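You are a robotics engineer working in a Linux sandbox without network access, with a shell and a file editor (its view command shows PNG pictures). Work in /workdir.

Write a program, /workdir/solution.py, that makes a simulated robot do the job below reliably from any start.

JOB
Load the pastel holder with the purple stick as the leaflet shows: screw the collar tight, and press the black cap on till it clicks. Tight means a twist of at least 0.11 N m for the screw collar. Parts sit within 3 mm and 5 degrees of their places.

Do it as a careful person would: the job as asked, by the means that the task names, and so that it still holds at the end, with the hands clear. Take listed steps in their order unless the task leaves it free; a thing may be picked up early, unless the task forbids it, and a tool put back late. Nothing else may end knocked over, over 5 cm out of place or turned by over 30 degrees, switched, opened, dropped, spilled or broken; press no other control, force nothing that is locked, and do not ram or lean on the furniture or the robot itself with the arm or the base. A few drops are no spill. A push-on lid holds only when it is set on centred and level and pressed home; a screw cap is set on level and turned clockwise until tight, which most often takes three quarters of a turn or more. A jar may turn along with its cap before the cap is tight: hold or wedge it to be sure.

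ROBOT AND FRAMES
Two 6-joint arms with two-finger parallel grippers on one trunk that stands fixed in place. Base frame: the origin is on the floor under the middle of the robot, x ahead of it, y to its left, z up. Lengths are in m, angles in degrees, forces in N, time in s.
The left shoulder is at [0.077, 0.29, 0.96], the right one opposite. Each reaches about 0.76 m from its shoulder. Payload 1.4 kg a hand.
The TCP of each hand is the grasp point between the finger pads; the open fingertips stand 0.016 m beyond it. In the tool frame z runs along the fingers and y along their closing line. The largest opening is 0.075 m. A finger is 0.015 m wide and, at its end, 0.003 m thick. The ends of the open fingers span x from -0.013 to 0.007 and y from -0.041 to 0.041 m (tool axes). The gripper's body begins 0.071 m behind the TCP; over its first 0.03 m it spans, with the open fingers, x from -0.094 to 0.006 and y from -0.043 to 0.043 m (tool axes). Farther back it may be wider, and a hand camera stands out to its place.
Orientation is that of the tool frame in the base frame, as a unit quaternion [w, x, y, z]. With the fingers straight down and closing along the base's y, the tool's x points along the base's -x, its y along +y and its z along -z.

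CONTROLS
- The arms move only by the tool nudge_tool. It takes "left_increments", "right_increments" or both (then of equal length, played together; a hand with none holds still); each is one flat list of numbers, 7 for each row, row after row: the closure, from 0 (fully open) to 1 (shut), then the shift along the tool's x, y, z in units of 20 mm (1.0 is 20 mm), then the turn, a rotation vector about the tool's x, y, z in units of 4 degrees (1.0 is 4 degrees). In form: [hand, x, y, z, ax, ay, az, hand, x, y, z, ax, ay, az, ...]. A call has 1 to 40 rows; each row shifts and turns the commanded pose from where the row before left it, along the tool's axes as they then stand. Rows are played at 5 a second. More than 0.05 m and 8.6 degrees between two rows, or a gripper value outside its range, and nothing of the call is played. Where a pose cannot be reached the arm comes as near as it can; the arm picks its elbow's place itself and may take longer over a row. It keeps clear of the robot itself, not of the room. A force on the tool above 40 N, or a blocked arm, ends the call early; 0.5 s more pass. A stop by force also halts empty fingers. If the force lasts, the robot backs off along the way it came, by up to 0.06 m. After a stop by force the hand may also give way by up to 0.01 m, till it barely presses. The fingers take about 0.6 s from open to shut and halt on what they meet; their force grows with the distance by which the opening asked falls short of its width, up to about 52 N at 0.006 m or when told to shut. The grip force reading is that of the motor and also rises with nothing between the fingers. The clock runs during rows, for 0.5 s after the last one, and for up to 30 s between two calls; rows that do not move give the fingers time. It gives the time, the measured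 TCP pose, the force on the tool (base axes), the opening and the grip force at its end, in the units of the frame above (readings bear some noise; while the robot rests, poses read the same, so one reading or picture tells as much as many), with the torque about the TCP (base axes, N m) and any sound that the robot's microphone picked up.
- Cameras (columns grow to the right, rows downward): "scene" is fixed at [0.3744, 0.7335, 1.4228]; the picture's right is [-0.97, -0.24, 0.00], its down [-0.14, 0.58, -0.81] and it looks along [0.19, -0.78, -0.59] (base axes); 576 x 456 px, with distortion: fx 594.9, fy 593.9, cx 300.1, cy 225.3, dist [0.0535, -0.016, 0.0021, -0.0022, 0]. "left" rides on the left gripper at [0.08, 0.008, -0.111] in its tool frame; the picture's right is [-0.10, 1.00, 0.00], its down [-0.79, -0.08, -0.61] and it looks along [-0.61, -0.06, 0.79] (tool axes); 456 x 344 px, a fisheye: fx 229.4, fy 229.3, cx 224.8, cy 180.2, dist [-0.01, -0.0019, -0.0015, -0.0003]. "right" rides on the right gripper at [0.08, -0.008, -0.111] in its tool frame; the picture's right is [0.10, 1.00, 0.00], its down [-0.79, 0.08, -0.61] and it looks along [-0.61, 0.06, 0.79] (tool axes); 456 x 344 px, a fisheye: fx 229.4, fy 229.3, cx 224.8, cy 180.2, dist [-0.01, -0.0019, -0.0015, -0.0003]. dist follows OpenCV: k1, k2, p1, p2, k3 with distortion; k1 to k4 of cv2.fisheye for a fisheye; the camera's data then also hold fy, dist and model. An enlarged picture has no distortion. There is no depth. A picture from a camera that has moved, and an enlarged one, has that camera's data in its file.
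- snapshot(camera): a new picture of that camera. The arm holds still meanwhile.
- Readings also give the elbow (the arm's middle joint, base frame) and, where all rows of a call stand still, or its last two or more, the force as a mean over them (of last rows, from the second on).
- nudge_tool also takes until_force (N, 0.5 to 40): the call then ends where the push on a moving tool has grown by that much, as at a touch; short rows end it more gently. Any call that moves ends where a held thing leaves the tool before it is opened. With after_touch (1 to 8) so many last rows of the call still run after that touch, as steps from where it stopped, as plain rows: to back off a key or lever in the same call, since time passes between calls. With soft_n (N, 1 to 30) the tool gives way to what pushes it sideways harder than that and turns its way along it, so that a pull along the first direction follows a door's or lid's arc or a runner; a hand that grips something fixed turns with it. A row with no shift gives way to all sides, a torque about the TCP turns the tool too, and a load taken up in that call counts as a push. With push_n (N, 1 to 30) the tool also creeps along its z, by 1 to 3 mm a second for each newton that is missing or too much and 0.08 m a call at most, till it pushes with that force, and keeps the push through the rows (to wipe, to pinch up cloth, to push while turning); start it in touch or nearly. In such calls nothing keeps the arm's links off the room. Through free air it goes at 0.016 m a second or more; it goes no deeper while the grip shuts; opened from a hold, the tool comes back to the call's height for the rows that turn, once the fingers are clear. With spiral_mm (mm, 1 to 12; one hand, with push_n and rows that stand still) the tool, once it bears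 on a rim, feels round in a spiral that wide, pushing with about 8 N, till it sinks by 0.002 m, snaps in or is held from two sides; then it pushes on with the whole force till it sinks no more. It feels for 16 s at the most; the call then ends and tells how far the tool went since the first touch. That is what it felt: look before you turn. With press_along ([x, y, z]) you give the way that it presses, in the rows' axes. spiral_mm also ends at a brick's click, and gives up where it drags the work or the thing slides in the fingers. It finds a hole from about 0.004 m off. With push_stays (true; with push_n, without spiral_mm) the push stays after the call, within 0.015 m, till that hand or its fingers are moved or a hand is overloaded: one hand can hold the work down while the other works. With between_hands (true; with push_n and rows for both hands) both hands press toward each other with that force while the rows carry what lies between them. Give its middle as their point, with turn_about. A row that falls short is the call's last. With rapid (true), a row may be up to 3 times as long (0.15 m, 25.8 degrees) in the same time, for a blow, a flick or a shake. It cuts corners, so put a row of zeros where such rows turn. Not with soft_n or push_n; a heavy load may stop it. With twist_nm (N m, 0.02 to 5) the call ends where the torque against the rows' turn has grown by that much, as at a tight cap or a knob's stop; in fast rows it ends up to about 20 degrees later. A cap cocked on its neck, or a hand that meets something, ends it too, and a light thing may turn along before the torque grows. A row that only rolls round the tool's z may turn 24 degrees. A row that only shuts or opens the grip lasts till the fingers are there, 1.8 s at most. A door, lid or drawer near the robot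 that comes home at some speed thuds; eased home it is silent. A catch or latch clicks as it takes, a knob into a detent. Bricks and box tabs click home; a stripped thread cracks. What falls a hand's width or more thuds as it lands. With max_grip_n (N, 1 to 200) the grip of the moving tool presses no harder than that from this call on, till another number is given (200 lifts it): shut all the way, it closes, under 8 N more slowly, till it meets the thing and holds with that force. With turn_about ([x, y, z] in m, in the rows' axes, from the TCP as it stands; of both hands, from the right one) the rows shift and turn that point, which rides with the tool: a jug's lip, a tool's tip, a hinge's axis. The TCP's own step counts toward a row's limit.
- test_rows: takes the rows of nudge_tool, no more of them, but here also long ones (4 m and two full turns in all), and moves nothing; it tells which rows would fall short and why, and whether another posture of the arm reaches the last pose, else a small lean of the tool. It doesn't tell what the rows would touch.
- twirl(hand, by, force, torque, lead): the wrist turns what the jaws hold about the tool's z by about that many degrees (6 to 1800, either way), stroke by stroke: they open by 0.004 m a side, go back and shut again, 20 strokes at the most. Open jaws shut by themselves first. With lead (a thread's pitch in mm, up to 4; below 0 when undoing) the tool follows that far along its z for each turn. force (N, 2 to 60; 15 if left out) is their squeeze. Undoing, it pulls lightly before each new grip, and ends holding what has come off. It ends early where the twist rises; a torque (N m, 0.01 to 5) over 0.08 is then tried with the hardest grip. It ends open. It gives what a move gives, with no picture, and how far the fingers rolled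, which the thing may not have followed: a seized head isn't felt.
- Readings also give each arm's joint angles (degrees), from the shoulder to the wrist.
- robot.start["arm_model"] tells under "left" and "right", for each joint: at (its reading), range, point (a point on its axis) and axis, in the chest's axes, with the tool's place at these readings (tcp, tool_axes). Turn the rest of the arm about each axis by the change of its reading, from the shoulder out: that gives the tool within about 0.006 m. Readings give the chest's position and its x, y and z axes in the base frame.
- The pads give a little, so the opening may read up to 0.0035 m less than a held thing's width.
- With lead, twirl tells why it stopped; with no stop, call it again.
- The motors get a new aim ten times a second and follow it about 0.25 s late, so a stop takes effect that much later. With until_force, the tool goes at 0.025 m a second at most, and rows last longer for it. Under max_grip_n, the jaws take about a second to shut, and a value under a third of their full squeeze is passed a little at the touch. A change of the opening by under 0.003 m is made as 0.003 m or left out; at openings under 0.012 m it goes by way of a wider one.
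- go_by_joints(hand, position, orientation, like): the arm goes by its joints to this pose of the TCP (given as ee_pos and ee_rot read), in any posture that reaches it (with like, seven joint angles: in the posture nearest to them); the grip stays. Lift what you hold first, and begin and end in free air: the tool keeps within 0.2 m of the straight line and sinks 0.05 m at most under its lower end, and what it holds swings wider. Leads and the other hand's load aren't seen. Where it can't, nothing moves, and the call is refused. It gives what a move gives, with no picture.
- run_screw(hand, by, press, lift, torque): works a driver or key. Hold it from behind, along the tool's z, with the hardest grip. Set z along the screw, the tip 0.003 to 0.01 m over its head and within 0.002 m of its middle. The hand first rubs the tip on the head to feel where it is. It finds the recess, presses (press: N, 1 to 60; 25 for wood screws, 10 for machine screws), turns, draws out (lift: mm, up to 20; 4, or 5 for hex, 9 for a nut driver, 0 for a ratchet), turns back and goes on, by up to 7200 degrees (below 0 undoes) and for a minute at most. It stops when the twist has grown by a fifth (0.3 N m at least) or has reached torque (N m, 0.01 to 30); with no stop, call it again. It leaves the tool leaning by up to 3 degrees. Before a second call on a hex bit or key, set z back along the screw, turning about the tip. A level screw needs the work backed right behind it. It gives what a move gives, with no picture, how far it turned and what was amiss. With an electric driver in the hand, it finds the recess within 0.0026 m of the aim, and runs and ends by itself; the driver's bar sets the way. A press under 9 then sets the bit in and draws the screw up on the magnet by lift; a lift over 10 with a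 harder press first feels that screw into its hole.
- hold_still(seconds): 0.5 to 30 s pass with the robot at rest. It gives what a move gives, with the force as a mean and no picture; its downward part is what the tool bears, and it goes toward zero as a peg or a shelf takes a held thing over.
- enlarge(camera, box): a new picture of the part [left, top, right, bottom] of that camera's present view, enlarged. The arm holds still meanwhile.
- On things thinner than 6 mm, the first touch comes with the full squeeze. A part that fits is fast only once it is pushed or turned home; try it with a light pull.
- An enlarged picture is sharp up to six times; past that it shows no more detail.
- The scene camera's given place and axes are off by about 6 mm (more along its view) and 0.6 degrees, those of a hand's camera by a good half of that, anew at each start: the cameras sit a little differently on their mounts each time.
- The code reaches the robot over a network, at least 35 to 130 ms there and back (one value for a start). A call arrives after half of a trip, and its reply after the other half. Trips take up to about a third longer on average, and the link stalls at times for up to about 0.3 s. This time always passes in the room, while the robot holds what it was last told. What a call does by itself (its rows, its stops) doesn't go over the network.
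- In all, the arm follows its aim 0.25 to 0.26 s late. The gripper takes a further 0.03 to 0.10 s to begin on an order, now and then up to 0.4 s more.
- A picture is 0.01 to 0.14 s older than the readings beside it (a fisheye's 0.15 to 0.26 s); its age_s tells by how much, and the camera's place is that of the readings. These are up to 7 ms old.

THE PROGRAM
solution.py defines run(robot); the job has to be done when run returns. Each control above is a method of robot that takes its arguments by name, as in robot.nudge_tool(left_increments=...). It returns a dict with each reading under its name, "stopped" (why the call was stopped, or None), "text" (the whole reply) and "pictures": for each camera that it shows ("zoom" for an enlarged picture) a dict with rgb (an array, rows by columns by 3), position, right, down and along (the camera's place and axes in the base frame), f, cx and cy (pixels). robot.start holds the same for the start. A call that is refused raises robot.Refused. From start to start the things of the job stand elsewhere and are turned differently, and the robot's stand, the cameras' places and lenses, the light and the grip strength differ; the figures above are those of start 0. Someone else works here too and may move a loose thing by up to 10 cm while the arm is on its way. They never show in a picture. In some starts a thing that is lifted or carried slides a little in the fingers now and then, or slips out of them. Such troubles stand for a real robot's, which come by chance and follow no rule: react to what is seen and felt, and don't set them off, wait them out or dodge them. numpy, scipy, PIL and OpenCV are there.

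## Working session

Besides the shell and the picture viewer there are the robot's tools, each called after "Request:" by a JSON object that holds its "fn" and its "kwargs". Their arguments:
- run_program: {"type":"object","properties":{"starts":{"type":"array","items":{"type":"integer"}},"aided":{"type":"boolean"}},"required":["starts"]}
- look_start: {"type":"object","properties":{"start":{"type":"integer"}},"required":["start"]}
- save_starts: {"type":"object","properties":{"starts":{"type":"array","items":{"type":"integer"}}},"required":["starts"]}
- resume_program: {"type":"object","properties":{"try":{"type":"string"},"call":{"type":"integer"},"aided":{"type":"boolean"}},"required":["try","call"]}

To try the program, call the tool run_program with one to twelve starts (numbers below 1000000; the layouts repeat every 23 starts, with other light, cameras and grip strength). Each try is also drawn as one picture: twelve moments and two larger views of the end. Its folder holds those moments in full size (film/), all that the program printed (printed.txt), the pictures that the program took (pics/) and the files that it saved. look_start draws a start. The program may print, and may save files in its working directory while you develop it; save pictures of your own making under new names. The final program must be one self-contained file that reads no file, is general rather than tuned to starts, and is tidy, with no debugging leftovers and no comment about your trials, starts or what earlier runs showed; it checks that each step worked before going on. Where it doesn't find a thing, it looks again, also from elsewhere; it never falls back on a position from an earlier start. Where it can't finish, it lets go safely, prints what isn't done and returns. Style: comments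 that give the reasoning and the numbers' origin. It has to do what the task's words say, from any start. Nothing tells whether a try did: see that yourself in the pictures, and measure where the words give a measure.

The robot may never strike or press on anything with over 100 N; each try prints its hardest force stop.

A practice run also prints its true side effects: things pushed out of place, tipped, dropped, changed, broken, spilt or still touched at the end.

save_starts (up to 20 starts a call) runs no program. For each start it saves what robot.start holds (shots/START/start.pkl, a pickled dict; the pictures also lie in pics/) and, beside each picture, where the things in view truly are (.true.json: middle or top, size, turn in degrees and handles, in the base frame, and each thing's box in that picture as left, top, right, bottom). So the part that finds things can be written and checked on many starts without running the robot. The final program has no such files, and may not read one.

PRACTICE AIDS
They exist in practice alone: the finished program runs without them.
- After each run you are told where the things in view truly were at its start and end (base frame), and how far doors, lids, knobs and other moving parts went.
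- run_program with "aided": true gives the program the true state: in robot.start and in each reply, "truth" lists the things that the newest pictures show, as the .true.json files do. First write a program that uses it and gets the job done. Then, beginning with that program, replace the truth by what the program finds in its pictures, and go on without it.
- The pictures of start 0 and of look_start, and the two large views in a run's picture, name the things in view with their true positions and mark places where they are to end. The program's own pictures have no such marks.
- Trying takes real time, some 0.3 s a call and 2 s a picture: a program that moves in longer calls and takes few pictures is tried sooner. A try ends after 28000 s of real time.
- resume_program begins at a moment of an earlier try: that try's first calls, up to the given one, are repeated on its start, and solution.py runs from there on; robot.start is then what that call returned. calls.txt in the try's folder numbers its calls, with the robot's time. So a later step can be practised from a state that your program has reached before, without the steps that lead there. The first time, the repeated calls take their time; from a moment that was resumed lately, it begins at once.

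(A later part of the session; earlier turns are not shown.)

View /workdir/runs/041_start77/film.png

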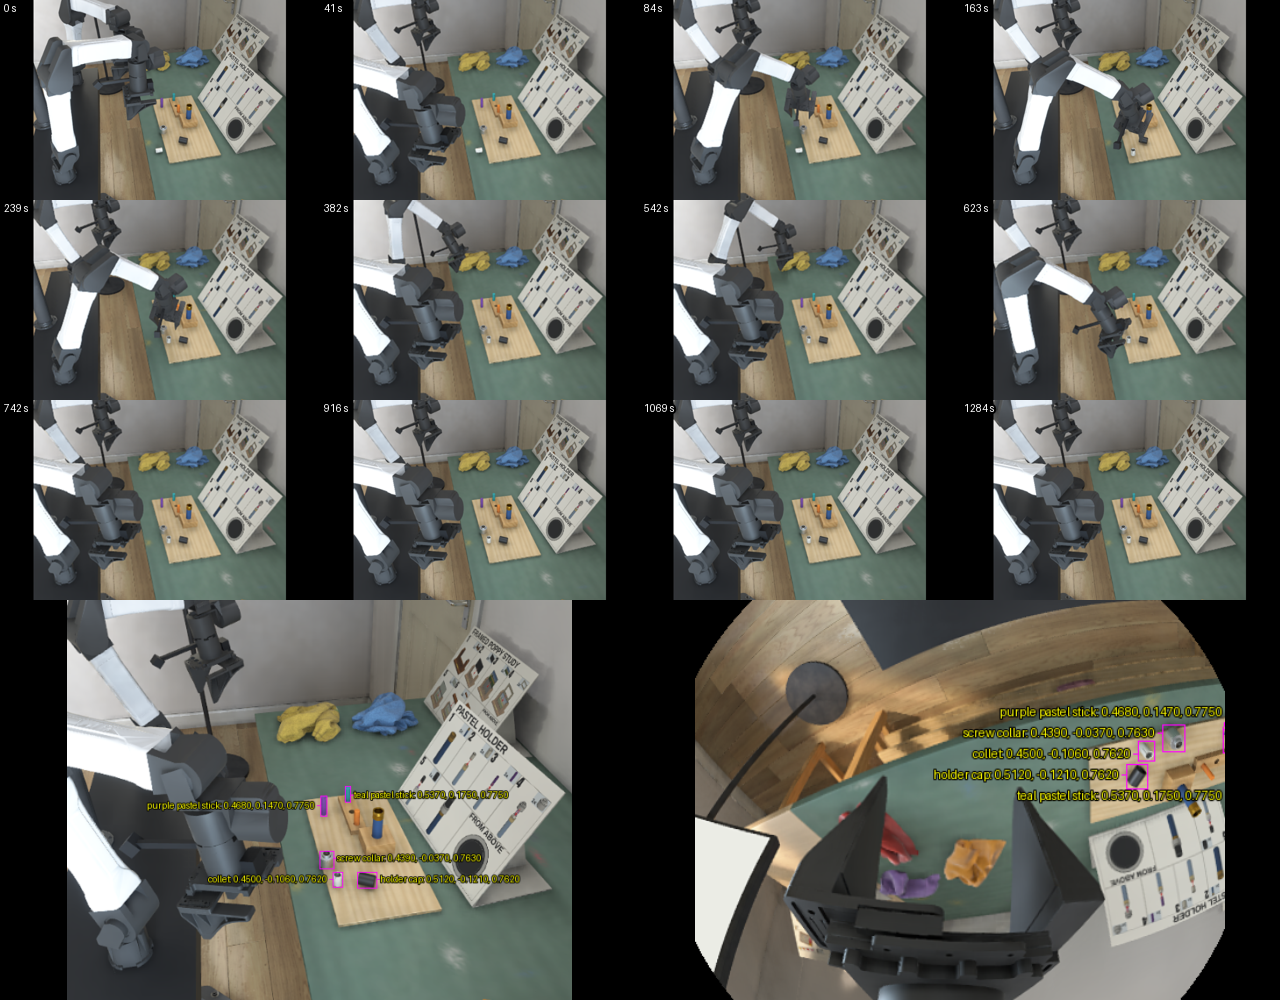

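```bash
cd /workdir && ls runs/041_start77 | head -80 && cat src/f_room.py
```

```text
calls.txt
ck_find_collet.pkl
ck_fit_collet.pkl
ck_make_room.pkl
film
film.png
log.txt
pics
printed.txt
rec001.jpg
rec001.pkl
rec002.jpg
rec002.pkl
rec003.jpg
rec003.pkl
rec004.jpg
rec004.pkl
rec007.jpg
rec007.pkl
rec009.jpg
rec009.pkl
rec010.jpg
rec010.pkl
rec011.jpg
rec011.pkl
rec012.jpg
rec012.pkl
rec013.jpg
rec013.pkl
rec014.jpg
rec014.pkl
rec015.jpg
rec015.pkl
rec016.jpg
rec016.pkl
rec017.jpg
rec017.pkl
rec018.jpg
rec018.pkl
rec019.jpg
rec019.pkl
rec020.jpg
rec020.pkl
rec021.jpg
rec021.pkl
rec022.jpg
rec022.pkl
rec023.jpg
rec023.pkl
rec024.jpg
rec024.pkl
rec025.jpg
rec025.pkl
rec026.jpg
rec026.pkl
rec027.jpg
rec027.pkl
rec028.jpg
rec028.pkl
rec029.jpg
rec029.pkl
rec030.jpg
rec030.pkl
rec031.jpg
rec031.pkl
rec032.jpg
rec032.pkl
rec033.jpg
rec033.pkl
rec034.jpg
rec034.pkl
rec035.jpg
rec035.pkl
rec036.jpg
rec036.pkl
rec037.jpg
rec037.pkl
rec038.jpg
rec038.pkl
rec039.jpg
# ---------------------------------------------------------------- the table and what is on it

PARTS = (COLLET, STICK, COLLAR, CAP)  # in the leaflet's order
# The height of each part's middle over the barrel's: the cup is 16 mm deep, the collet's floor 3 mm
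# thick, the collar's shoulder comes down on the collet and the cap on the collar's shoulder.
SEATS = {BARREL: 0.0, COLLET: 0.0505, STICK: 0.067, COLLAR: 0.060, CAP: 0.0865}
# The collar rests three turns of 1.5 mm higher before it is screwed down, the cap 1 mm before it clicks.
RESTS = {**SEATS, COLLAR: SEATS[COLLAR] + 0.0045, CAP: SEATS[CAP] + 0.001}
# Each hand's views of its half of the table: a point (from the board's middle), heading, distance and dip.
SURVEY = [((-0.04, 0.12), 0, 0.30, 62), ((0.03, 0.03), -40, 0.30, 45), ((0.04, 0.14), 15, 0.26, 38)]
LITTER = box((-200, 130), (-400, 400), (-8, 55))  # where loose parts may be, as high as the stick
EXACT = spread(0.01 * MM, 0.001 * DEG)
LIKELY, SURE = 30, 55  # evidence for a part; a likely one is kept only till a better is found
BERTH = 0.025  # on top of the usual margins: the robot itself halts an arm up to 45 mm short of the other


class Room:
    """What is known of the things on the table, and the ways to find it out."""

    def __init__(self, robot):
        self.rig = Rig(robot)
        self.arms = self.rig.arms
        self.leaflet = self.edge = None  # the poses of the leaflet's foot and of the table's near edge
        self.loose = {}                  # the parts that lie about, where they were last seen
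        self.strength = {}               # how strongly the pictures spoke for each of them
        self.laid = {}                   # where parts were laid down, and are first looked for
        self.seated = {BARREL: 0.0}      # the parts in the holder, with their heights
        self.held = {}                   # for an arm, its part in the tool frame
        self.vain_searches = 0

    def other(self, arm):
        return self.arms['left' if arm.hand == 'right' else 'right']

    def holds(self, arm):
        """Whether the fingers still stand as wide as the part; the pads give by up to 3.5 mm."""
        part = self.held.get(arm)
        return part is not None and -4 * MM < arm.opening - span(part.shape, inverse(part.T)) < 1.5 * MM

    def on_axis(self, shape, height):
        return standing(shape, apply(self.rig.board, SOCKET + (BARREL.half + height) * UP))

    def stack(self):
        return {shape: self.on_axis(shape, height) for shape, height in self.seated.items()}

    def fixtures(self):
        board = self.rig.board
        return ([Thing(shape, board) for shape in (BOARD, BLOCK, RACK)]
                + [standing(STICK, p) for p in apply(board, RACK_STICKS)]
                + [Thing(LEAFLET, self.leaflet), Thing(TRUNK, np.eye(4))])

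    def around(self, but=None):
        """All that stands around the holder; the board comes first."""
        return self.fixtures() + [part for shape, part in self.loose.items() if shape is not but]

    def things(self, but=None):
        return self.around(but) + list(self.stack().values())

    def floors(self, point, margin):
        """The heights, of the board's and the mat's, that are found within the margin of the point."""
        out = (np.abs(apply(inverse(self.rig.board), point)[:2]) - BOARD_HALF).max()
        return [z for z, there in ((BOARD_Z, out < margin), (TABLE_Z, out >= -margin)) if there]

    # ------------------------------------------------------------ getting about

    def obstacles(self, arm):
        return self.things() + self.other(arm).solids(BERTH)

    def travel(self, arm, goal):
        load = hand_solids(max(arm.opening, OPEN * (1 - arm.closure))) + ([self.held[arm]] if arm in self.held else [])
        arm.follow(route(arm, goal, load, self.obstacles(arm), Thing(LITTER, self.rig.board)))
        before = arm.read_pose()
        arm.rebase()
        if norm(twist_between(before, arm.read_pose())[:3]) > 0.7 * MM:
            arm.relax()  # pictures are a quarter of a second old: the next must show the hand at rest

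    def park(self, arm):
        """Draws the hand back and outward, out of the other's way and of the scene camera's sight of the board."""
        goal = pose(tool_axes(0.5 * arm.side, 10 * DEG), arm.base + [0.15, 0.08 * arm.side, 0.09])
        if norm(arm.tool()[:3, 3] - goal[:3, 3]) > 0.03:
            self.travel(arm, goal)

    def peer(self, arm, point, heading, distance, dip, keep_off=()):
        """Sends the empty hand to where its camera sees the point; False if there is no such place."""
        if self.holds(arm):
            raise Trouble(f'the {arm.hand} hand is not free')
        spot = viewpoint(arm, point, self.obstacles(arm) + list(keep_off), Thing(LITTER, self.rig.board),
                         heading, distance, dip)
        if spot is None:
            return False
        arm.closure = 0.0
        try:
            self.travel(arm, spot)
        except Trouble as trouble:
            print(trouble)
            arm.relax()
            return False
        return True

    def orient(self, camera):
        """A picture in which the board's outline corrects what is known of the camera's and its arm's errors.

        If the outline is not where it should be, the board may have moved; if it has not, what
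        was learnt before is doubted.
        """
        errors = self.rig.errors(camera)
        known = errors.cov
        for remedy in (None, self.track_board, errors.doubt):
            if remedy:
                remedy()
            view = self.rig.look(camera)
            if self.rig.calibrate(view, self.things()[1:] + [part.moved(a.tool()) for a, part in self.held.items()]):
                return view
        errors.cov = known
        return view

    # ------------------------------------------------------------ finding

    def locate_board(self):
        """Finds the board roughly. From then on all places are reckoned from it."""
        for camera in ('scene', 'scene', 'left', 'right'):
            score, board = find_board(self.rig.look(camera))
            if score > 0.45:
                self.rig.board = board
                self.leaflet = shifted(board, BOARD_HALF[0] * board[:3, 0])  # till it is seen, as near as it can be
                self.rig.calibrate(self.rig.look('scene'), self.things()[1:])
                return
            for arm in self.arms.values():  # a hand may be in the way
                arm.rise(0.03)
        raise Trouble('the loading board is not to be seen')

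    def track_board(self):
        """The board is loose, and takes along what is on it."""
        shift = self.rig.board_shift(self.things()[1:])
        if shift is None:
            score, board = find_board(self.rig.look('scene'))
            far = norm(board[:3, 3] - self.rig.board[:3, 3]) > 0.01
            shift = board @ inverse(self.rig.board) if score > 0.45 and far else np.eye(4)
        corners = Thing(BOARD, self.rig.board).skin
        if np.abs(apply(shift, corners) - corners).max() > 2 * MM:
            self.loose = {shape: part.moved(shift) if BOARD_Z in self.floors(part.at, 0) else part
                          for shape, part in self.loose.items()}
            self.rig.board = shift @ self.rig.board

    def survey(self):
        """Pictures of the table from six places and from the scene camera."""
        views = []
        for arm in self.arms.values():
            self.park(self.other(arm))
            for (x, y), heading, distance, dip in SURVEY:
                point = apply(self.rig.board, [x, y * arm.side, 0])
                if self.peer(arm, point, heading * arm.side * DEG, distance, dip * DEG):
                    if not arm.mounted:
                        self.rig.calibrate_mount(arm.hand)
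                    views.append(self.orient(arm.hand))
        self.park(arm)
        views.append(self.orient('scene'))
        if self.edge is None:
            things = [t for t in self.things()[1:] if t.shape is not LEAFLET]
            score, foot = find_border(views, self.rig.board, things, paper, 0.09, 0.3)
            self.leaflet = foot if score > 0.3 else self.leaflet
            self.edge = find_border(views, self.rig.board, things, mat, -0.3, -0.115)[1]
        return views

    def on_table(self, points, width):
        """Which points lie between the table's edge and the leaflet, within that width beside the board's middle."""
        beyond = apply(inverse(self.leaflet), points)
        return ((np.abs(apply(inverse(self.rig.board), points)[..., 1]) < width)
                & (apply(inverse(self.edge), points)[..., 0] > 0.005)
                & ((beyond[..., 0] < -0.004) | ((np.abs(beyond[..., 1]) > 0.24) & (beyond[..., 0] < 0.1))))

    def certainty(self, shape):
        return self.strength.get(shape, SURE) if shape in self.loose else 0.0

    def search(self, width):
        """Surveys the table and inspects each spot that looks like a part whose place is not known."""
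        views = self.survey()
        fixed = self.fixtures()[1:] + list(self.stack().values())
        for kind in ((STICK,), (CAP,), (COLLAR, COLLET)):
            spots = [spot for _, spot in blobs(views, kind[0], fixed, lambda points: self.on_table(points, width))[:8]]
            for shape in kind:
                if shape in self.loose and not any(norm(flat(spot - self.loose[shape].at)) < 0.03 for spot in spots):
                    del self.loose[shape]
            for spot in spots:
                missing = [shape for shape in kind if shape not in self.seated and self.certainty(shape) < SURE]
                if missing and not any(part.gap(spot) < 0.012 for part in self.loose.values()):
                    self.inspect(missing, spot)

    def glance(self, arm, point, heading, dip):
        """An enlarged picture of the point from about that heading, in a list; empty if the arm cannot get there."""
        self.park(self.other(arm))
        if not self.peer(arm, point, heading, 0.21, dip):
            return []
        self.orient(arm.hand)
        return [self.rig.look_at(arm.hand, point, 0.11)]

    def inspect(self, shapes, point):
        """Looks closely at the spot from two sides, and notes which of these parts is there, and how."""
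        arm = min(self.arms.values(), key=lambda a: norm(point - a.base))
        views = [view for turn in (35, -35)
                 for view in self.glance(arm, point, azimuth(point - arm.base) + turn * arm.side * DEG, 50 * DEG)]
        if not views:
            return
        strength, share, part = recognise(views, shapes, point, 0.028, self.floors(point, 0.035), self.things())
        if strength < max(LIKELY, self.certainty(part.shape)) or share < 0.42:
            return
        vote = upright_vote(views, part)
        for arm in (arm, self.other(arm)):
            if abs(vote) < 1:  # the cap's ends are told along its axis, the collet's across it
                away = flat(part.axis) if part.shape is CAP else np.cross(UP, part.axis)
                more = self.glance(arm, part.at, azimuth(away * np.sign(away @ (part.at - arm.base))), 40 * DEG)
                for view in more:
                    view.screens += self.things()
                    vote += upright_vote([view], self.refit(view, part))
        if part.shape is STICK:  # its ends are alike: the higher one, or the nearer, is easier to take
            vote = np.sign(part.axis @ (UP - 0.3 * unit(flat(part.at - arm.base))))
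        part = standing(part.shape, part.at, part.axis * (-1 if vote < -0.3 else 1))
        settle(views, part, 0.003, 0.1 * MM)
        self.loose[part.shape], self.strength[part.shape] = part, strength

    @staticmethod
    def refit(view, part):
        """The part as this view has it; the camera's height over the table is known to a millimetre."""
        seen = Thing(part.shape, part.T)
        view.cov = EXACT
        settle([view], seen, 0.012, 1 * MM)
        return seen

    def find(self, shape):
        """Where the part lies; the search goes wider each time."""
        if shape in self.laid:
            self.inspect([shape], self.laid.pop(shape))
        for width in (0.36, 0.45, 0.55):
            if shape not in self.loose:
                self.search(width)
        if shape not in self.loose:
            self.vain_searches += 1
            raise (Trouble if self.vain_searches < 3 else GiveUp)(f'the {shape.name} is nowhere to be seen')
        return self.loose[shape]

    def confirm(self, arm, part):
        """The part as the hand over it sees it; None if it is no longer there."""
        view = self.rig.look_at(arm.hand, part.at, 2 * part.shape.half + 0.045)
        view.screens += self.things(part.shape)
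        if len(shown_edges(view, part, ())[0]) < 50:
            return part
        seen = self.refit(view, part)
        return seen if evidence([view], seen, ())[1] > 0.33 else None

    # ------------------------------------------------------------ measuring at the holder

    def watch(self, arm, point):
        """Sends the other hand to look at the point across this hand's sight, and leaves this one room to come down."""
        helper, tool = self.other(arm), arm.tool()
        heading = azimuth(point - self.rig.lens(arm.hand).eye) - helper.side * 90 * DEG
        lower = [Thing(s.shape, s.T, BERTH) for s in hand_solids(arm.opening, shifted(tool, -0.05 * UP))[4:]]
        if not self.peer(helper, point, heading, 0.22, 25 * DEG, lower):
            raise Trouble('no second view of the holder can be had')
        self.orient(helper.hand)

    def measure(self, arm, stack, guesses, riding):
        """Fits the holder and one more part to both hands' pictures, placed as this arm has them.

        A true fit meets 0.43 of the part's edge points or more, one of thin air under 0.3.
        Returns the part, or None.
        """
        low, high = stack[BARREL].end(1) - 0.025 * UP, max((part.end(1) for part, _ in guesses), key=lambda p: p[2])
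        views = [self.rig.look_at(a.hand, (low + high) / 2, high[2] - low[2] + 0.025) for a in (arm, self.other(arm))]
        views[0].cov = EXACT
        views[1].cov = views[1].cov + spread(2 * MM, 0.3 * DEG)
        share, part = fit_on_stack(views, list(stack.values()), guesses, riding)
        if share < 0.38:
            return None
        for view in views:
            view.screens += stack.values()
        return standing(part.shape, part.at, -part.axis) if upright_vote(views, part) < -1 else part

    def gauge(self, arm, stack):
        """Measures the held part, which may have slid down or tipped in the fingers, and the holder under it."""
        tool = arm.tool()
        part, closing = self.held[arm].moved(tool), tool[:3, 1]
        across = unit(np.cross(closing, UP))
        R = block_diag(*[np.array([across, closing, np.cross(across, closing)]).T] * 2)
        guesses = [(Thing(part.shape, shifted(turned(part.T, rot(tip * DEG * closing), part.at), -slid * MM * UP)),
                    R @ spread(np.array(shifts) * MM, np.array([1, turn, 1]) * DEG) @ R.T)
                   for slid, tip, shifts, turn in ((0, 0, (1.3, 0.8, 1.3), 3), (3, 0, (2.5, 1.2, 3.5), 4),
                                                   (13, 0, (2.5, 1.2, 4), 4),
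                                                   (3, 10, (4, 1.2, 5), 6), (3, -10, (4, 1.2, 5), 6))]
        part = self.measure(arm, stack, guesses, False)
        if part is not None:
            self.held[arm] = part.moved(inverse(tool))
        return part is not None

    def seat_of(self, shape, afresh):
        """The part as it sits on the holder and its height over the barrel; (None, None) if it is not there.

        A hand that has it in sight looks from where it is; afresh, both look from other places.
        """
        stack = {s: thing for s, thing in self.stack().items() if s is not shape}
        height = self.seated.get(shape, RESTS[shape])
        part = self.on_axis(shape, height)
        arms = sorted(self.arms.values(), key=lambda a: norm(a.tool()[:3, 3] - part.at))
        if afresh:
            self.park(arms[1])
        for arm in arms:
            lens = self.rig.lens(arm.hand)
            if (afresh or norm(lens.eye - part.at) > 0.28 or unit(lens.eye - part.at)[2] < np.sin(14 * DEG)
                    or not lens.sees(np.array([part.end(-1), part.end(1)])).all()):
                heading, dip = (60, 40) if afresh else (45, 25)
                self.peer(arm, part.at, -arm.side * heading * DEG, 0.22, dip * DEG)
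                self.orient(arm.hand)
        guesses = [(self.on_axis(shape, height + higher * MM), spread(np.array(shifts) * MM, tilt * DEG))
                   for higher, shifts, tilt in ((0, (0.4, 0.4, 1.5), 1), (9, (2, 2, 3), 8), (18, (2, 2, 3), 8))]
        part = self.measure(arms[0], stack, guesses, True)
        height = -np.inf if part is None else (part.at - stack[BARREL].at) @ stack[BARREL].axis
        return (part, height) if height > SEATS[shape] - 3 * MM else (None, None)
```

View /workdir/runs/041_start77/rec009.jpg

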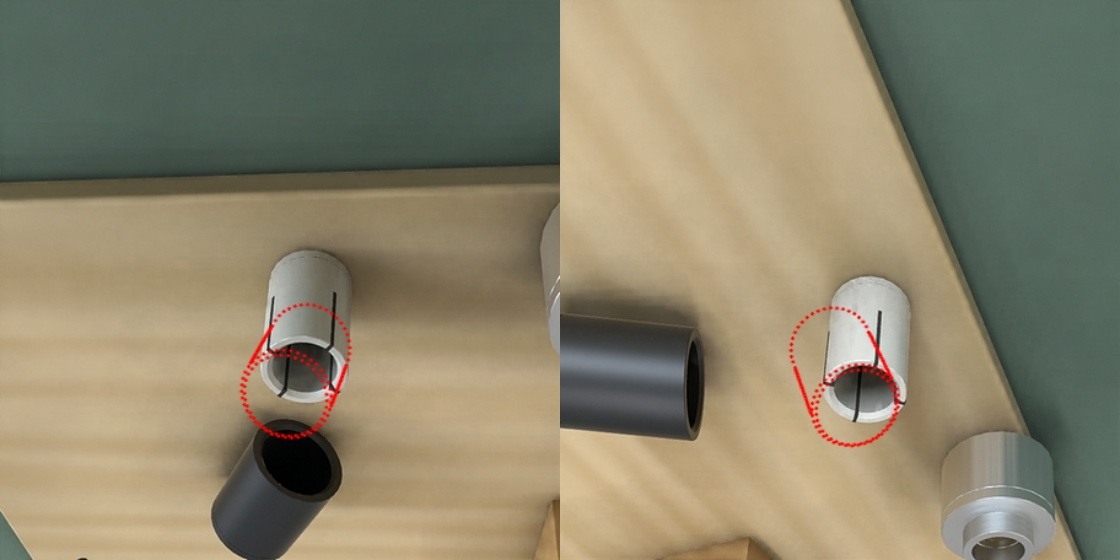

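```bash
cd /workdir && cat src/c_vision2.py && cat dev/t76.py && grep -n "REC\|CAL" runs/041_start77/log.txt | sed -n 1,140p | cut -c1-220
```

```text
# ---------------------------------------------------------------- finding things

CELL = 3 * MM
TABLE_X, TABLE_Y = np.arange(0.15, 0.95, CELL), np.arange(-0.65, 0.65, CELL)


def lay_pattern(plan, pattern, height):
    """Lays the pattern (a function of x and y about its middle) over a plan of the table.

    Returns the best score (1 at most) and the pattern's pose.
    """
    around = grid(*[np.arange(-0.27, 0.27 + CELL / 2, CELL)] * 2, 0)
    best = -np.inf, None
    for yaw in np.radians(np.arange(-30, 31, 1.0)):
        weights = pattern(*np.moveaxis(around @ rot(yaw * UP), -1, 0)[:2])
        scores = cv2.filter2D(np.float32(plan), -1, np.float32(weights / np.abs(weights).sum()))
        i, k = np.unravel_index(scores.argmax(), scores.shape)
        if scores[i, k] > best[0]:
            best = scores[i, k], pose(rot(yaw * UP), [TABLE_X[i], TABLE_Y[k], height])
    return best


def find_board(view):
    """The board, by its colour: wood inside its outline, mat around it."""
    def pattern(x, y):
        out = np.maximum(np.abs(x) - BOARD_HALF[0], np.abs(y) - BOARD_HALF[1])
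        return (out < 0) * np.where(out > -0.02, 1.0, 0.3) - ((out > 0) & (out < 0.02))

    cells = grid(TABLE_X, TABLE_Y, BOARD_Z)
    uv = view.project(cells)
    seen = view.sees(cells.reshape(-1, 3)).reshape(cells.shape[:2]) & (cells[..., 0] > 0.28)  # the floor is wood too
    return lay_pattern(np.clip(4 * woodiness(view.sample(uv)) - 1.6, -1, 1) * seen, pattern, BOARD_Z)


def plan_of(views, measure, height, things, region):
    """The mean of a measure of the pictures over the table's cells, at that height; near views count more.

    Only sight lines that pass the height and meet the table within the region count.
    """
    cells = grid(TABLE_X, TABLE_Y, height)
    where = region(cells)
    points = cells[where]
    total, count = np.zeros(where.shape), np.full(where.shape, 0.4)
    for view in views:
        rays = points - view.eye
        seen = view.sees(points, things) & region(points + rays * (TABLE_Z - height) / rays[:, 2:])
        weight = seen * 0.3 / np.linalg.norm(rays, axis=1)
        total[where] += weight * view.sample(view.project(cells), np.float32(measure(view.smooth)))[where]
        count[where] += weight
    return total / count


def find_border(views, board, things, measure, near, far):
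    """A line 0.42 m long, between these distances behind the board's middle, across which the measure rises."""
    def region(points):
        x, y, _ = np.moveaxis(apply(inverse(board), points), -1, 0)
        return (x > near) & (x < far) & (np.abs(y) < 0.35)

    plan = plan_of(views, lambda rgb: np.clip(measure(rgb), -1, 1), TABLE_Z, things, region)
    return lay_pattern(plan, lambda x, y: np.sign(x) * (np.abs(x) < 0.015) * (np.abs(y) < 0.21), TABLE_Z)


def paper(rgb):
    return blueness(rgb) / 0.06 - 1


def mat(rgb):
    return np.minimum((0.3 - woodiness(rgb)) / 0.15, (0.13 - blueness(rgb)) / 0.04)


def likeness(shape, rgb):
    """How much each pixel looks like the part, from 0 to 1."""
    blue, light = blueness(rgb), rgb.mean(-1)
    if shape is STICK:
        return np.clip((blue - 0.3) / 0.2, 0, 1) * (woodiness(rgb) > -0.4)
    grey = np.clip(blue / 0.15, 0, 1) * (blue < 0.4)
    if shape is CAP:
        return np.clip((100 - light) / 40, 0, 1) * (0.5 + 0.5 * grey)
    # Metal has sharp lights and dark holes, unlike the smudges on the mat.
    contrast = cv2.morphologyEx(light, cv2.MORPH_GRADIENT, np.ones((9, 9))) / 100
    return grey * np.clip(contrast, 0.3, 1)


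def blobs(views, shape, things, region):
    """Places, the likeliest first, where the views agree on a spot that looks like the part."""
    height = BOARD_Z + 0.012
    plan = np.float32(plan_of(views, lambda rgb: likeness(shape, rgb), height, things, region))
    scores = cv2.GaussianBlur(plan, (0, 0), 0.005 / CELL) - cv2.GaussianBlur(plan, (0, 0), 0.03 / CELL)
    peaks = np.argwhere((scores == cv2.dilate(scores, np.ones((15, 15)))) & (scores > 0.08))
    return sorted(((scores[i, k], np.array([TABLE_X[i], TABLE_Y[k], height])) for i, k in peaks), key=lambda b: -b[0])


# Ways in which a part may stand or lie: upright, upside down, level, and tipped over the board's edge.
ATTITUDES = [(0.0, UP), (0.0, -UP)] + [(tip, np.cos(slant) * UP + np.sin(slant) * level(heading))
                                        for tip, slant, count in ((0, 90, 24), (1, 76, 24), (1, 104, 24),
                                                                  (1, 20, 8), (1, 160, 8))
                                        for slant in [slant * DEG] for heading in np.arange(count) * 2 * np.pi / count]


def resting(shape, point, axis, floor):
    """The part with that axis, its lowest point on the floor."""
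    part = standing(shape, flat(point), axis)
    return part.moved(pose(np.eye(3), (floor - part.skin[:, 2].min()) * UP))


def evidence(views, part, others):
    """How many more of the part's edge points meet edges in the pictures than would by chance, and their share."""
    weights = [np.zeros(1)]
    for view in views:
        points, tangents = shown_edges(view, part, others)
        if len(points) >= 12:
            pixels = max(0.4 * MM * view.focal[0] / norm(part.at - view.eye), 1.5)
            weights.append(Outline(view, points, tangents, 2 * pixels).match(np.zeros(len(points)), pixels)[1])
    weights = np.concatenate(weights)
    return (weights - 0.35).sum(), weights.mean()


def recognise(views, shapes, point, reach, floors, others):
    """The part and pose near the point that explain the pictures best: (evidence, share, part)."""
    ball = point + 0.04 * (np.array(list(np.ndindex(5, 5, 3))) / [2, 2, 4] - [1, 1, 0])
    for view in views:  # only what can hide the place need be tried
        view.screens = [s for s in (*view.screens, *others) if s.hides(ball, view.eye).any()]
    maps = [EdgeMaps(view, point, reach, 0.9 * MM) for view in views]
    guesses = []
    for shape in shapes:
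        for tipped, axis in ATTITUDES:
            if len(floors) > 1 or not tipped:
                part = resting(shape, point, axis, np.mean(floors))
                score, info, pull = 0.0, np.diag([1e-3, 1e-3, 0.05]) / MM ** 2, np.zeros(3)
                for view, edge_maps in zip(views, maps):
                    points, tangents = shown_edges(view, part, ())
                    if len(points) >= 12:
                        strength, shift = edge_maps.best(points, tangents)
                        J = view.slopes(points.mean(0))[1] * edge_maps.scale
                        score += (strength - 0.06) * len(points)
                        info, pull = info + J.T @ J, pull + J.T @ shift * edge_maps.scale
                guesses.append((score * (1 - 0.05 * tipped), shape, part.at + np.linalg.solve(info, pull), axis))
    guesses = sorted(guesses, key=lambda guess: -guess[0])[:5]
    # An end that is open looks much like one that is shut: the best guess is also tried end for end.
    guesses.append((*guesses[0][:3], -guesses[0][3]))
    found, cameras = [], [view.T for view in views]
    for _, shape, at, axis in guesses:
        part = standing(shape, at, axis)
        for _ in range(2):
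            fit_things(views, [part], spread(3 * MM, 8 * DEG), 0.003)
        found.append((*evidence(views, part, ()), part, [view.T for view in views]))
        place(views, cameras)
    *best, cameras = max(found, key=lambda f: f[0])
    place(views, cameras)
    return best


def slit_vote(view, collet):
    """The collet's slits are dark lines in its upper half only; its gleams run along both halves."""
    turns = azimuth(apply(inverse(collet.T), view.eye)) + np.radians(np.arange(-66, 67, 3))
    valleys = []
    for half in (1, -1):
        points = apply(collet.T, [[COLLET.radius * level(a) + half * h * MM * UP for h in range(5, 12)] for a in turns])
        light = np.log(view.sample(view.project(points)).mean(-1) + 15)
        seen = view.sees(points.reshape(-1, 3)).reshape(light.shape).all(1)
        depth = np.median(np.minimum(light[:-8], light[8:]) - light[4:-4], 1)
        valleys.append(np.where(seen[:-8] & seen[8:], np.maximum(depth, 0), np.nan))
    difference = np.nan_to_num(valleys[0] - valleys[1])
    return (difference.max() + difference.min()) / 0.3  # a slit is about 0.6 deep, all else under 0.1


def bore_vote(view, cap):
    """The cap's shut end is evenly bright. At its open end, the chamfer is about twice as bright
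    as the bore, or more.
    """
    end = np.sign((view.eye - cap.at) @ cap.axis)
    ring = np.array([level(a) for a in np.radians(range(0, 360, 10))])
    areas = [apply(cap.T, np.vstack([r * MM * ring for r in radii]) + end * CAP.half * UP)
             for radii in ((3, 5.5, 8), (11.3,))]
    shown = [points[view.sees(points)] for points in areas]
    facing = end * unit(view.eye - cap.end(end)) @ cap.axis
    if facing < 0.3 or any(len(s) < 0.65 * len(a) for s, a in zip(shown, areas)):
        return 0.0
    middle, rim = (np.median(view.sample(view.project(points)[None]).mean(-1)) + 2 for points in shown)
    return end * max((0.35 - np.log(rim / middle)) / 0.25, -2)


def upright_vote(views, part):
    """Over 1 if the pictures show that the part has its ends as supposed, under -1 if the other way round."""
    vote = {COLLET: slit_vote, CAP: bore_vote}.get(part.shape)
    return sum(vote(view, part) for view in views) if vote else np.inf


def settle(views, part, reach, lift):
    """Fits the part once more. If it stands or lies flat, the mat or the board gives its height, within lift."""
    upright, lying = abs(part.axis[2]) > np.cos(6 * DEG), abs(part.axis[2]) < np.sin(4 * DEG)
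    axis = np.sign(part.axis[2]) * UP if upright else unit(flat(part.axis))
    rest = min((resting(part.shape, part.at, axis, floor) for floor in (TABLE_Z, BOARD_Z)),
               key=lambda rest: norm(rest.at - part.at))
    cov = spread([4 * MM, 4 * MM, 1 * MM], 2 * DEG)
    if (upright or lying) and norm(rest.at - part.at) < 4.5 * MM:
        part.T, cov = rest.T, spread([4 * MM, 4 * MM, lift], [0.1 * DEG, 0.1 * DEG, 3 * DEG])
    fit_things(views, [part], cov, reach)
from dbg import *
from multiprocessing import Pool
cv2.setNumThreads(1)
def one(f):
    views,shapes,point,reach,floors,others,truth=undump(f); views=[fat(v) for v in views]
    t=time.process_time(); s,sh,p=recognise(views,shapes,point,reach,floors,others)
    b=np.array(truth['loading board']['centre']); off=flat(others[0].at-b)
    near=[k for k in shapes if NAMES[k] in truth and norm(flat(np.array(truth[NAMES[k]]['centre'])+off-point))<.035 and truth[NAMES[k]]['centre'][2]<.8]
    e=te=None
    if near:
        tr=truth[NAMES[near[0]]]; e=(p.at-off-tr['centre'])*1e3; te=angle(p.axis,UP)/DEG; te=min(abs(te-tr['tilt']),abs(180-te-tr['tilt']))
    return f[14:-4],bool(near),near and near[0] is p.shape,s,sh,e,te,time.process_time()-t,p.shape.name
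if __name__=='__main__':
    files=[]
    for d in sorted(glob.glob('/workdir/runs/%s_*'%sys.argv[1])): files+=sorted(glob.glob(d+'/rec*.pkl'))[:int(sys.argv[2])]
    R=Pool(2).map(one,files)
    T=[r for r in R if r[1]]; F=[r for r in R if not r[1]]
    print(len(T),'true: strength',np.quantile([r[3] for r in T],[0,.05,.25,.5]),'cpu',np.mean([r[7] for r in R]))
    for r in T:
        if not r[2] or r[3]<45 or r[4]<.5 or norm(r[5])>6 or r[6]>4: print(' ',r[0],r[8],r[2],'%.0f %.2f'%r[3:5],r[5],'%.0f'%r[6])
    print(len(F),'false:',[(r[0][4:],r[8][-6:],round(r[3]),round(r[4],2)) for r in sorted(F,key=lambda r:-r[3])[:8]])
1:  CAL scene wood_step 146 155 chi 1.2 [-5.3 -7.7  3.8] [ 0.   0.  -0.3]
8:  CAL left dark_step 72 90 chi 4.2 [ 4.   2.5 -2. ] [ 0.3  0.3 -0. ]
9:  CAL left wood_step 147 154 chi 5.2 [1.2 6.1 2.1] [ 2.  -1.9 -5.1]
12:  CAL left wood_step 112 123 chi 3.7 [ 1.7  1.6 -1.6] [-0.  -0.2  0. ]
15:  CAL left wood_step 83 99 chi 4.0 [-0.8 -1.4  0.3] [-0.1  0.  -0. ]
20:  CAL right dark_step 87 91 chi 4.8 [-4.1  2.4 -1.5] [-0.  -0.3  0.1]
21:  CAL right wood_step 142 148 chi 0.6 [1.2 2.4 1.1] [-1.3 -0.8  1.2]
24:  CAL right wood_step 115 126 chi 10.3 [ 2.1 -3.  -0.5] [-0.   0.1 -0.2]
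27:  CAL right wood_step 98 111 chi 7.4 [-0.   1.8  0.8] [ 0.2 -0.4 -0.4]
30:  CAL scene wood_step 152 159 chi 0.1 [ 0.4 -0.2  0.3] [ 0.  0. -0.]
34:  CAL left wood_step 102 113 chi 13.4 [-2.5 -1.3 -0.7] [-0.   0.  -0.3]
37:  CAL left wood_step 115 123 chi 10.3 [0.2 0.4 0.6] [-0.3 -0.4 -0.5]
38:  REC 1 (158.9245, 0.9116, stick[470.7 149.  774.3][ -1.1   0.1 100. ])
47:  CAL right wood_step 84 95 chi 13.3 [-0.3  1.3 -0.6] [0.  0.1 0.1]
50:  CAL right wood_step 112 121 chi 14.8 [ 2.  -2.4 -1.3] [ 0.3 -0.1  0. ]
51:  REC 2 (160.9609, 0.8112, cap[ 512.4 -123.1  762.6][ 86.7 -49.9   0.6])
58:  CAL right wood_step 126 130 chi 8.5 [ 0.7 -1.2  1.8] [-0.  -0.2 -0.2]
61:  CAL right wood_step 80 88 chi 2.2 [ 0.2 -0.1 -0.3] [0.  0.1 0.1]
62:  REC 3 (183.0130, 0.7235, collar[441.1 -35.5 763.4][ -0.8  -0.2 100. ])
69:  CAL right wood_step 114 124 chi 5.6 [-0.8 -0.9 -1.6] [-0.2  0.2 -0.2]
72:  CAL right wood_step 115 121 chi 3.2 [-0.5 -0.7  0.1] [ 0.  0. -0.]
73:  REC 4 (162.7517, 0.8098, collet[ 401.2 -146.   748.8][-100.   -0.   -2.])
91:  CAL scene wood_step 115 119 chi 0.0 [-0.1  0.1  0. ] [ 0. -0. -0.]
99:  CAL right wood_step 89 102 chi 1.0 [2.1 1.4 0.5] [ 0.3 -0.4 -0.1]
124:  CAL right wood_step 80 81 chi 0.5 [0.6 0.3 0. ] [ 0.1  0.  -0.1]
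137:  CAL right wood_step 98 103 chi 9.6 [-0.7 -0.  -0.6] [-0.1  0.2  0.1]
140:  CAL right wood_step 120 122 chi 1.5 [-0.1 -0.4  0.1] [0. 0. 0.]
141:  REC 7 (112.9373, 0.6718, collet[ 454.6 -180.1  761.6][  0.7   0.4 100. ])
146:  CAL scene wood_step 104 118 chi 0.0 [ 0.2  0.1 -0. ] [-0.  0.  0.]
156:  CAL left wood_step 60 61 chi 10.8 [-5.6 -5.1  2.7] [-0.2  0.3 -0.6]
178:  CAL scene wood_step 151 153 chi 0.0 [ 0.2 -0.   0. ] [ 0. -0.  0.]
184:  CAL left wood_step 147 149 chi 22.9 [-0.8 -1.1 -0.1] [-0.1 -0.  -0.3]
187:  CAL left wood_step 114 116 chi 1.2 [ 0.2  0.3 -0. ] [0. 0. 0.]
190:  CAL left wood_step 81 89 chi 0.9 [ 0.1 -0.3 -0.1] [ 0.  0. -0.]
195:  CAL right wood_step 141 145 chi 3.0 [-0.4  0.2 -0.1] [ 0.  -0.   0.1]
198:  CAL right wood_step 116 117 chi 3.5 [ 0.1 -0.4  0.2] [-0.   0.  -0.1]
201:  CAL right wood_step 100 108 chi 8.9 [ 0.1 -0.6  0.3] [-0.1 -0.  -0.1]
204:  CAL scene wood_step 151 153 chi 0.1 [ 0.3 -0.1  0.1] [0. 0. 0.]
208:  CAL right wood_step 117 121 chi 2.0 [-0.1  0.2 -0.3] [-0.  -0.   0.1]
211:  CAL right wood_step 97 99 chi 1.5 [ 0.1  0.3 -0. ] [0. 0. 0.]
212:  REC 9 (-37.2702, 0.2210, collet[ 456.4 -108.1  771.4][ 37.   10.7 -92.3])
218:  CAL right wood_step 76 81 chi 2.8 [0.5 0.2 0.2] [ 0.1 -0.1  0. ]
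221:  CAL right wood_step 98 109 chi 1.4 [-0.2 -0.2 -0. ] [ 0.1  0.  -0.1]
222:  REC 10 (-53.4569, 0.1753, collet[ 356.3 -242.5  747.1][ -1.7 -99.9   3.7])
228:  CAL right wood_step 23 26 chi 0.1 [0.1 0.1 0.1] [-0. -0.  0.]
231:  CAL right wood_step 137 138 chi 1.0 [-0.  -0.6 -0. ] [ 0.  0. -0.]
232:  REC 11 (-86.8000, 0.0000, collet[ 621.7 -326.9  753.1][ 50.  -86.6   0. ])
240:  CAL left wood_step 20 21 chi 0.7 [0.1 1.2 0. ] [ 0.  -0.   0.2]
243:  CAL left wood_step 100 105 chi 4.3 [-0.6  2.4  0.1] [-0.2  0.2  0.2]
244:  REC 12 (-86.8045, 0.0014, collet[600.  345.7 758.7][ 69.8 -71.6  -1.2])
250:  CAL left wood_step 68 70 chi 1.2 [ 0.5 -0.4  0. ] [-0.   0.1  0.1]
253:  CAL left wood_step 98 106 chi 7.1 [-1.   0.7  0.5] [-0.   0.2 -0.1]
254:  REC 13 (-62.7216, 0.1457, collet[345.4 283.8 754.2][  1.2 100.   -2.4])
260:  CAL left wood_step 9 11 chi 0.2 [-0.1  0.2 -0. ] [0. 0. 0.]
263:  CAL left wood_step 77 78 chi 5.4 [ 0.3  0.7 -1.1] [ 0.1 -0.   0.1]
264:  REC 14 (-80.9873, 0.0698, collet[737.2 326.  742.3][99.6 -0.6 -8.5])
272:  CAL left wood_step 147 149 chi 10.3 [-0.7 -0.3  0. ] [-0.   0.  -0.2]
275:  CAL left wood_step 115 116 chi 1.6 [ 0.2  0.2 -0.1] [-0.   0.   0.1]
278:  CAL left wood_step 82 89 chi 0.6 [0.  0.1 0. ] [ 0. -0.  0.]
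283:  CAL right wood_step 141 144 chi 2.1 [-0.1  0.3 -0.2] [ 0. -0.  0.]
286:  CAL right wood_step 116 117 chi 2.2 [ 0.3 -0.1 -0.1] [-0.   0.  -0.1]
289:  CAL right wood_step 100 108 chi 3.4 [-0.2 -0.3  0.1] [-0.1 -0.  -0.1]
292:  CAL scene wood_step 151 153 chi 0.0 [-0.1  0.  -0. ] [-0. -0. -0.]
297:  CAL right wood_step 119 123 chi 0.8 [ 0.   0.1 -0. ] [ 0. -0.  0.]
300:  CAL right wood_step 98 101 chi 0.4 [ 0.   0.1 -0. ] [0. 0. 0.]
301:  REC 15 (-37.6675, 0.2197, collet[ 456.6 -107.9  770.3][ 33.2  10.6 -93.7])
307:  CAL right wood_step 27 29 chi 0.9 [-0.1  0.4  0.1] [0. 0. 0.]
310:  CAL right wood_step 105 111 chi 11.0 [-0.   0.2  0.2] [-0.1 -0.   0.3]
311:  REC 16 (-58.6030, 0.1377, collet[ 355.6 -391.4  780.6][98.  -0.2 19.7])
320:  CAL left wood_step 26 34 chi 3.9 [-0.1 -0.  -0.6] [0.1 0.1 0.1]
323:  CAL left wood_step 106 116 chi 7.1 [-0.1  1.1  0.2] [-0.1  0.1 -0.2]
324:  REC 17 (-71.3232, 0.0757, collet[351.  393.9 756. ][97.4 22.7  1.7])
332:  CAL right wood_step 54 56 chi 3.1 [-0.1  0.1 -0.2] [-0.   0.1 -0. ]
335:  CAL right wood_step 112 116 chi 1.5 [-0.2 -0.1  0.2] [-0.   0.   0.1]
336:  REC 18 (-53.8453, 0.1752, collet[ 357.  -349.9  745.8][   0.2 -100.     0.1])
342:  CAL right wood_step 72 78 chi 0.8 [ 0.1 -0.   0. ] [ 0.   0.1 -0. ]
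345:  CAL right wood_step 99 109 chi 2.7 [-0.1 -0.3 -0.1] [-0.   0.  -0.1]
346:  REC 19 (-54.1664, 0.1736, collet[ 356.9 -249.4  745.6][ -1.5 -99.9   3.3])
354:  CAL left wood_step 68 70 chi 1.4 [ 0.3 -0.2 -0. ] [-0.   0.1  0. ]
357:  CAL left wood_step 95 104 chi 2.9 [-0.5  0.2  0. ] [ 0.   0.  -0.1]
358:  REC 20 (-13.8610, 0.3057, collet[355.3 276.8 737.9][-91.2   0.3 -41. ])
366:  CAL left wood_step 147 149 chi 6.1 [-0.   0.3 -0.1] [ 0.1 -0.   0.1]
369:  CAL left wood_step 116 118 chi 1.2 [ 0.2  0.2 -0. ] [-0. -0.  0.]
372:  CAL left wood_step 83 90 chi 0.1 [ 0.  0. -0.] [0. 0. 0.]
377:  CAL right wood_step 141 144 chi 4.6 [-0.3  0.2 -0.1] [ 0.  -0.   0.1]
380:  CAL right wood_step 117 118 chi 3.6 [ 0.1 -0.4  0.2] [-0.   0.  -0.1]
383:  CAL right wood_step 98 108 chi 3.9 [-0.5  0.1 -0.1] [-0.  0.  0.]
386:  CAL scene wood_step 152 153 chi 0.0 [ 0.1 -0.   0.2] [-0.  0.  0.]
390:  CAL right wood_step 115 122 chi 4.2 [-0.1  0.3 -0.1] [ 0.  -0.   0.1]
393:  CAL right wood_step 97 101 chi 2.7 [ 0.  -0.3 -0.1] [-0.  0. -0.]
394:  REC 21 (-53.0314, 0.1606, collet[ 458.4 -110.2  774.4][ -8.6  -5.8 -99.5])
402:  CAL left wood_step 0 32 chi 0.0 [0. 0. 0.] [0. 0. 0.]
405:  CAL left wood_step 0 0 chi 0.0 [0. 0. 0.] [0. 0. 0.]
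406:  REC 22 (-16.7070, 0.2879, collet[744.9 534.6 730.3][ -2.2  -4.8 -99.9])
414:  CAL right wood_step 55 58 chi 5.0 [-0.   0.5 -0. ] [0.  0.  0.1]
417:  CAL right wood_step 112 117 chi 0.3 [-0.1 -0.2  0.1] [-0.  0.  0.]
418:  REC 23 (-53.4730, 0.1764, collet[ 359.5 -356.1  740.9][  -1.1 -100.     2.5])
424:  CAL right wood_step 13 23 chi 0.1 [-0. -0. -0.] [-0.  0. -0.]
427:  CAL right wood_step 111 119 chi 2.8 [-0.1  0.  -0. ] [-0.  -0.   0.1]
428:  REC 24 (-89.6000, 0.0000, collet[ 409.3 -455.1  732.1][86.6 50.   0. ])
434:  CAL right wood_step 76 83 chi 5.7 [ 0.2  0.5 -0. ] [ 0.1 -0.   0.1]
437:  CAL right wood_step 108 113 chi 0.4 [-0.1 -0.1  0.2] [-0. -0.  0.]
438:  REC 25 (-52.9572, 0.1764, collet[ 357.9 -257.3  743.1][  -0.9 -100.     1.8])
446:  CAL left wood_step 0 0 chi 0.0 [0. 0. 0.] [0. 0. 0.]
449:  CAL left wood_step 61 64 chi 3.7 [-0.5 -0.3 -0.1] [-0.1 -0.  -0.1]
450:  REC 26 (-69.1783, 0.0849, collet[436.8 505.1 780.2][11.5 98.1 15.7])
473:  CAL scene wood_step 152 153 chi 0.0 [-0.  0.  0.] [ 0.  0. -0.]
479:  CAL left wood_step 147 149 chi 5.9 [-0.2 -0.3 -0.1] [-0.  -0.  -0.1]
482:  CAL left wood_step 115 116 chi 1.0 [ 0.2 -0.1 -0.1] [-0. -0. -0.]
485:  CAL left wood_step 74 74 chi 2.7 [ 0.1 -0.4 -0.1] [-0.1 -0.  -0. ]
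490:  CAL right wood_step 141 143 chi 0.6 [-0.2  0.  -0.1] [-0. -0.  0.]
493:  CAL right wood_step 116 117 chi 1.0 [ 0.  -0.1  0. ] [ 0.  0. -0.]
496:  CAL right wood_step 100 108 chi 4.1 [-0.  -0.4  0.2] [-0.1 -0.  -0.1]
499:  CAL scene wood_step 151 153 chi 0.0 [-0.1 -0.  -0.2] [ 0. -0.  0.]
503:  CAL right wood_step 117 123 chi 4.5 [-0.2  0.3 -0.2] [0.  0.  0.1]
506:  CAL right wood_step 95 98 chi 1.9 [-0.   0.2 -0. ] [-0.   0.   0.1]
507:  REC 27 (10.6360, 0.3799, collet[ 449.1 -109.6  763.1][16.8 20.  96.5])
513:  CAL right wood_step 22 25 chi 1.8 [ 0.4 -0.1  0.2] [-0.  -0.1 -0. ]
516:  CAL right wood_step 136 138 chi 2.6 [0.4 0.2 0.2] [ 0. -0. -0.]
517:  REC 28 (-87.2283, 0.0025, collet[ 631.5 -332.8  744.4][ 48.7 -87.3  -0.3])
523:  CAL right wood_step 77 82 chi 3.9 [ 0.3 -0.1  0.3] [ 0.  -0.1 -0. ]
526:  CAL right wood_step 81 104 chi 0.7 [-0.1  0.1  0.1] [0. 0. 0.]
527:  REC 29 (-54.0115, 0.1735, collet[ 358.2 -239.9  742.7][ -1.7 -99.9   3.7])
535:  CAL left wood_step 20 20 chi 6.0 [ 0.3 -0.7  0.2] [-0.1 -0.  -0.1]
538:  CAL left wood_step 99 105 chi 4.3 [ 0.1 -0.5  0.4] [-0.1  0.1  0. ]
539:  REC 30 (-94.1500, 0.0000, collet[640.9 342.7 714.5][ 86.6 -50.    0. ])
545:  CAL left wood_step 9 11 chi 0.7 [-0.2 -0.2 -0.1] [-0.   0.1 -0. ]
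548:  CAL left wood_step 77 79 chi 0.1 [ 0.   0.1 -0.1] [-0.  0.  0.]
549:  REC 31 (-81.2351, 0.0314, collet[701.7 326.1 760.1][ 38.4 -92.1  -6.8])
555:  CAL left wood_step 62 68 chi 5.2 [ 0.4 -0.5  0.1] [-0.1 -0.1 -0. ]
558:  CAL left wood_step 115 122 chi 1.6 [-0.3  0.2  0.3] [ 0.  0. -0.]
559:  REC 32 (-84.9491, 0.0388, collet[395.7 297.8 811.1][89.6 44.3  2.1])
567:  CAL left wood_step 148 150 chi 5.9 [-0.4 -0.3 -0.2] [-0.   0.  -0.1]
570:  CAL left wood_step 116 117 chi 2.3 [ 0.2  0.3 -0.1] [ 0.  -0.   0.1]
573:  CAL left wood_step 74 74 chi 1.5 [ 0.1 -0.2 -0. ] [-0.1 -0.  -0. ]
578:  CAL right wood_step 141 144 chi 1.3 [-0.2  0.1 -0.1] [-0. -0.  0.]
581:  CAL right wood_step 116 118 chi 3.1 [ 0.2 -0.2  0.1] [-0.  -0.  -0.1]
584:  CAL right wood_step 100 108 chi 2.5 [-0.3 -0.2 -0. ] [-0.  0. -0.]
587:  CAL scene wood_step 151 153 chi 0.0 [ 0. -0.  0.] [ 0.  0. -0.]
591:  CAL right wood_step 119 122 chi 2.3 [-0.2  0.2 -0.1] [0.  0.  0.1]
```

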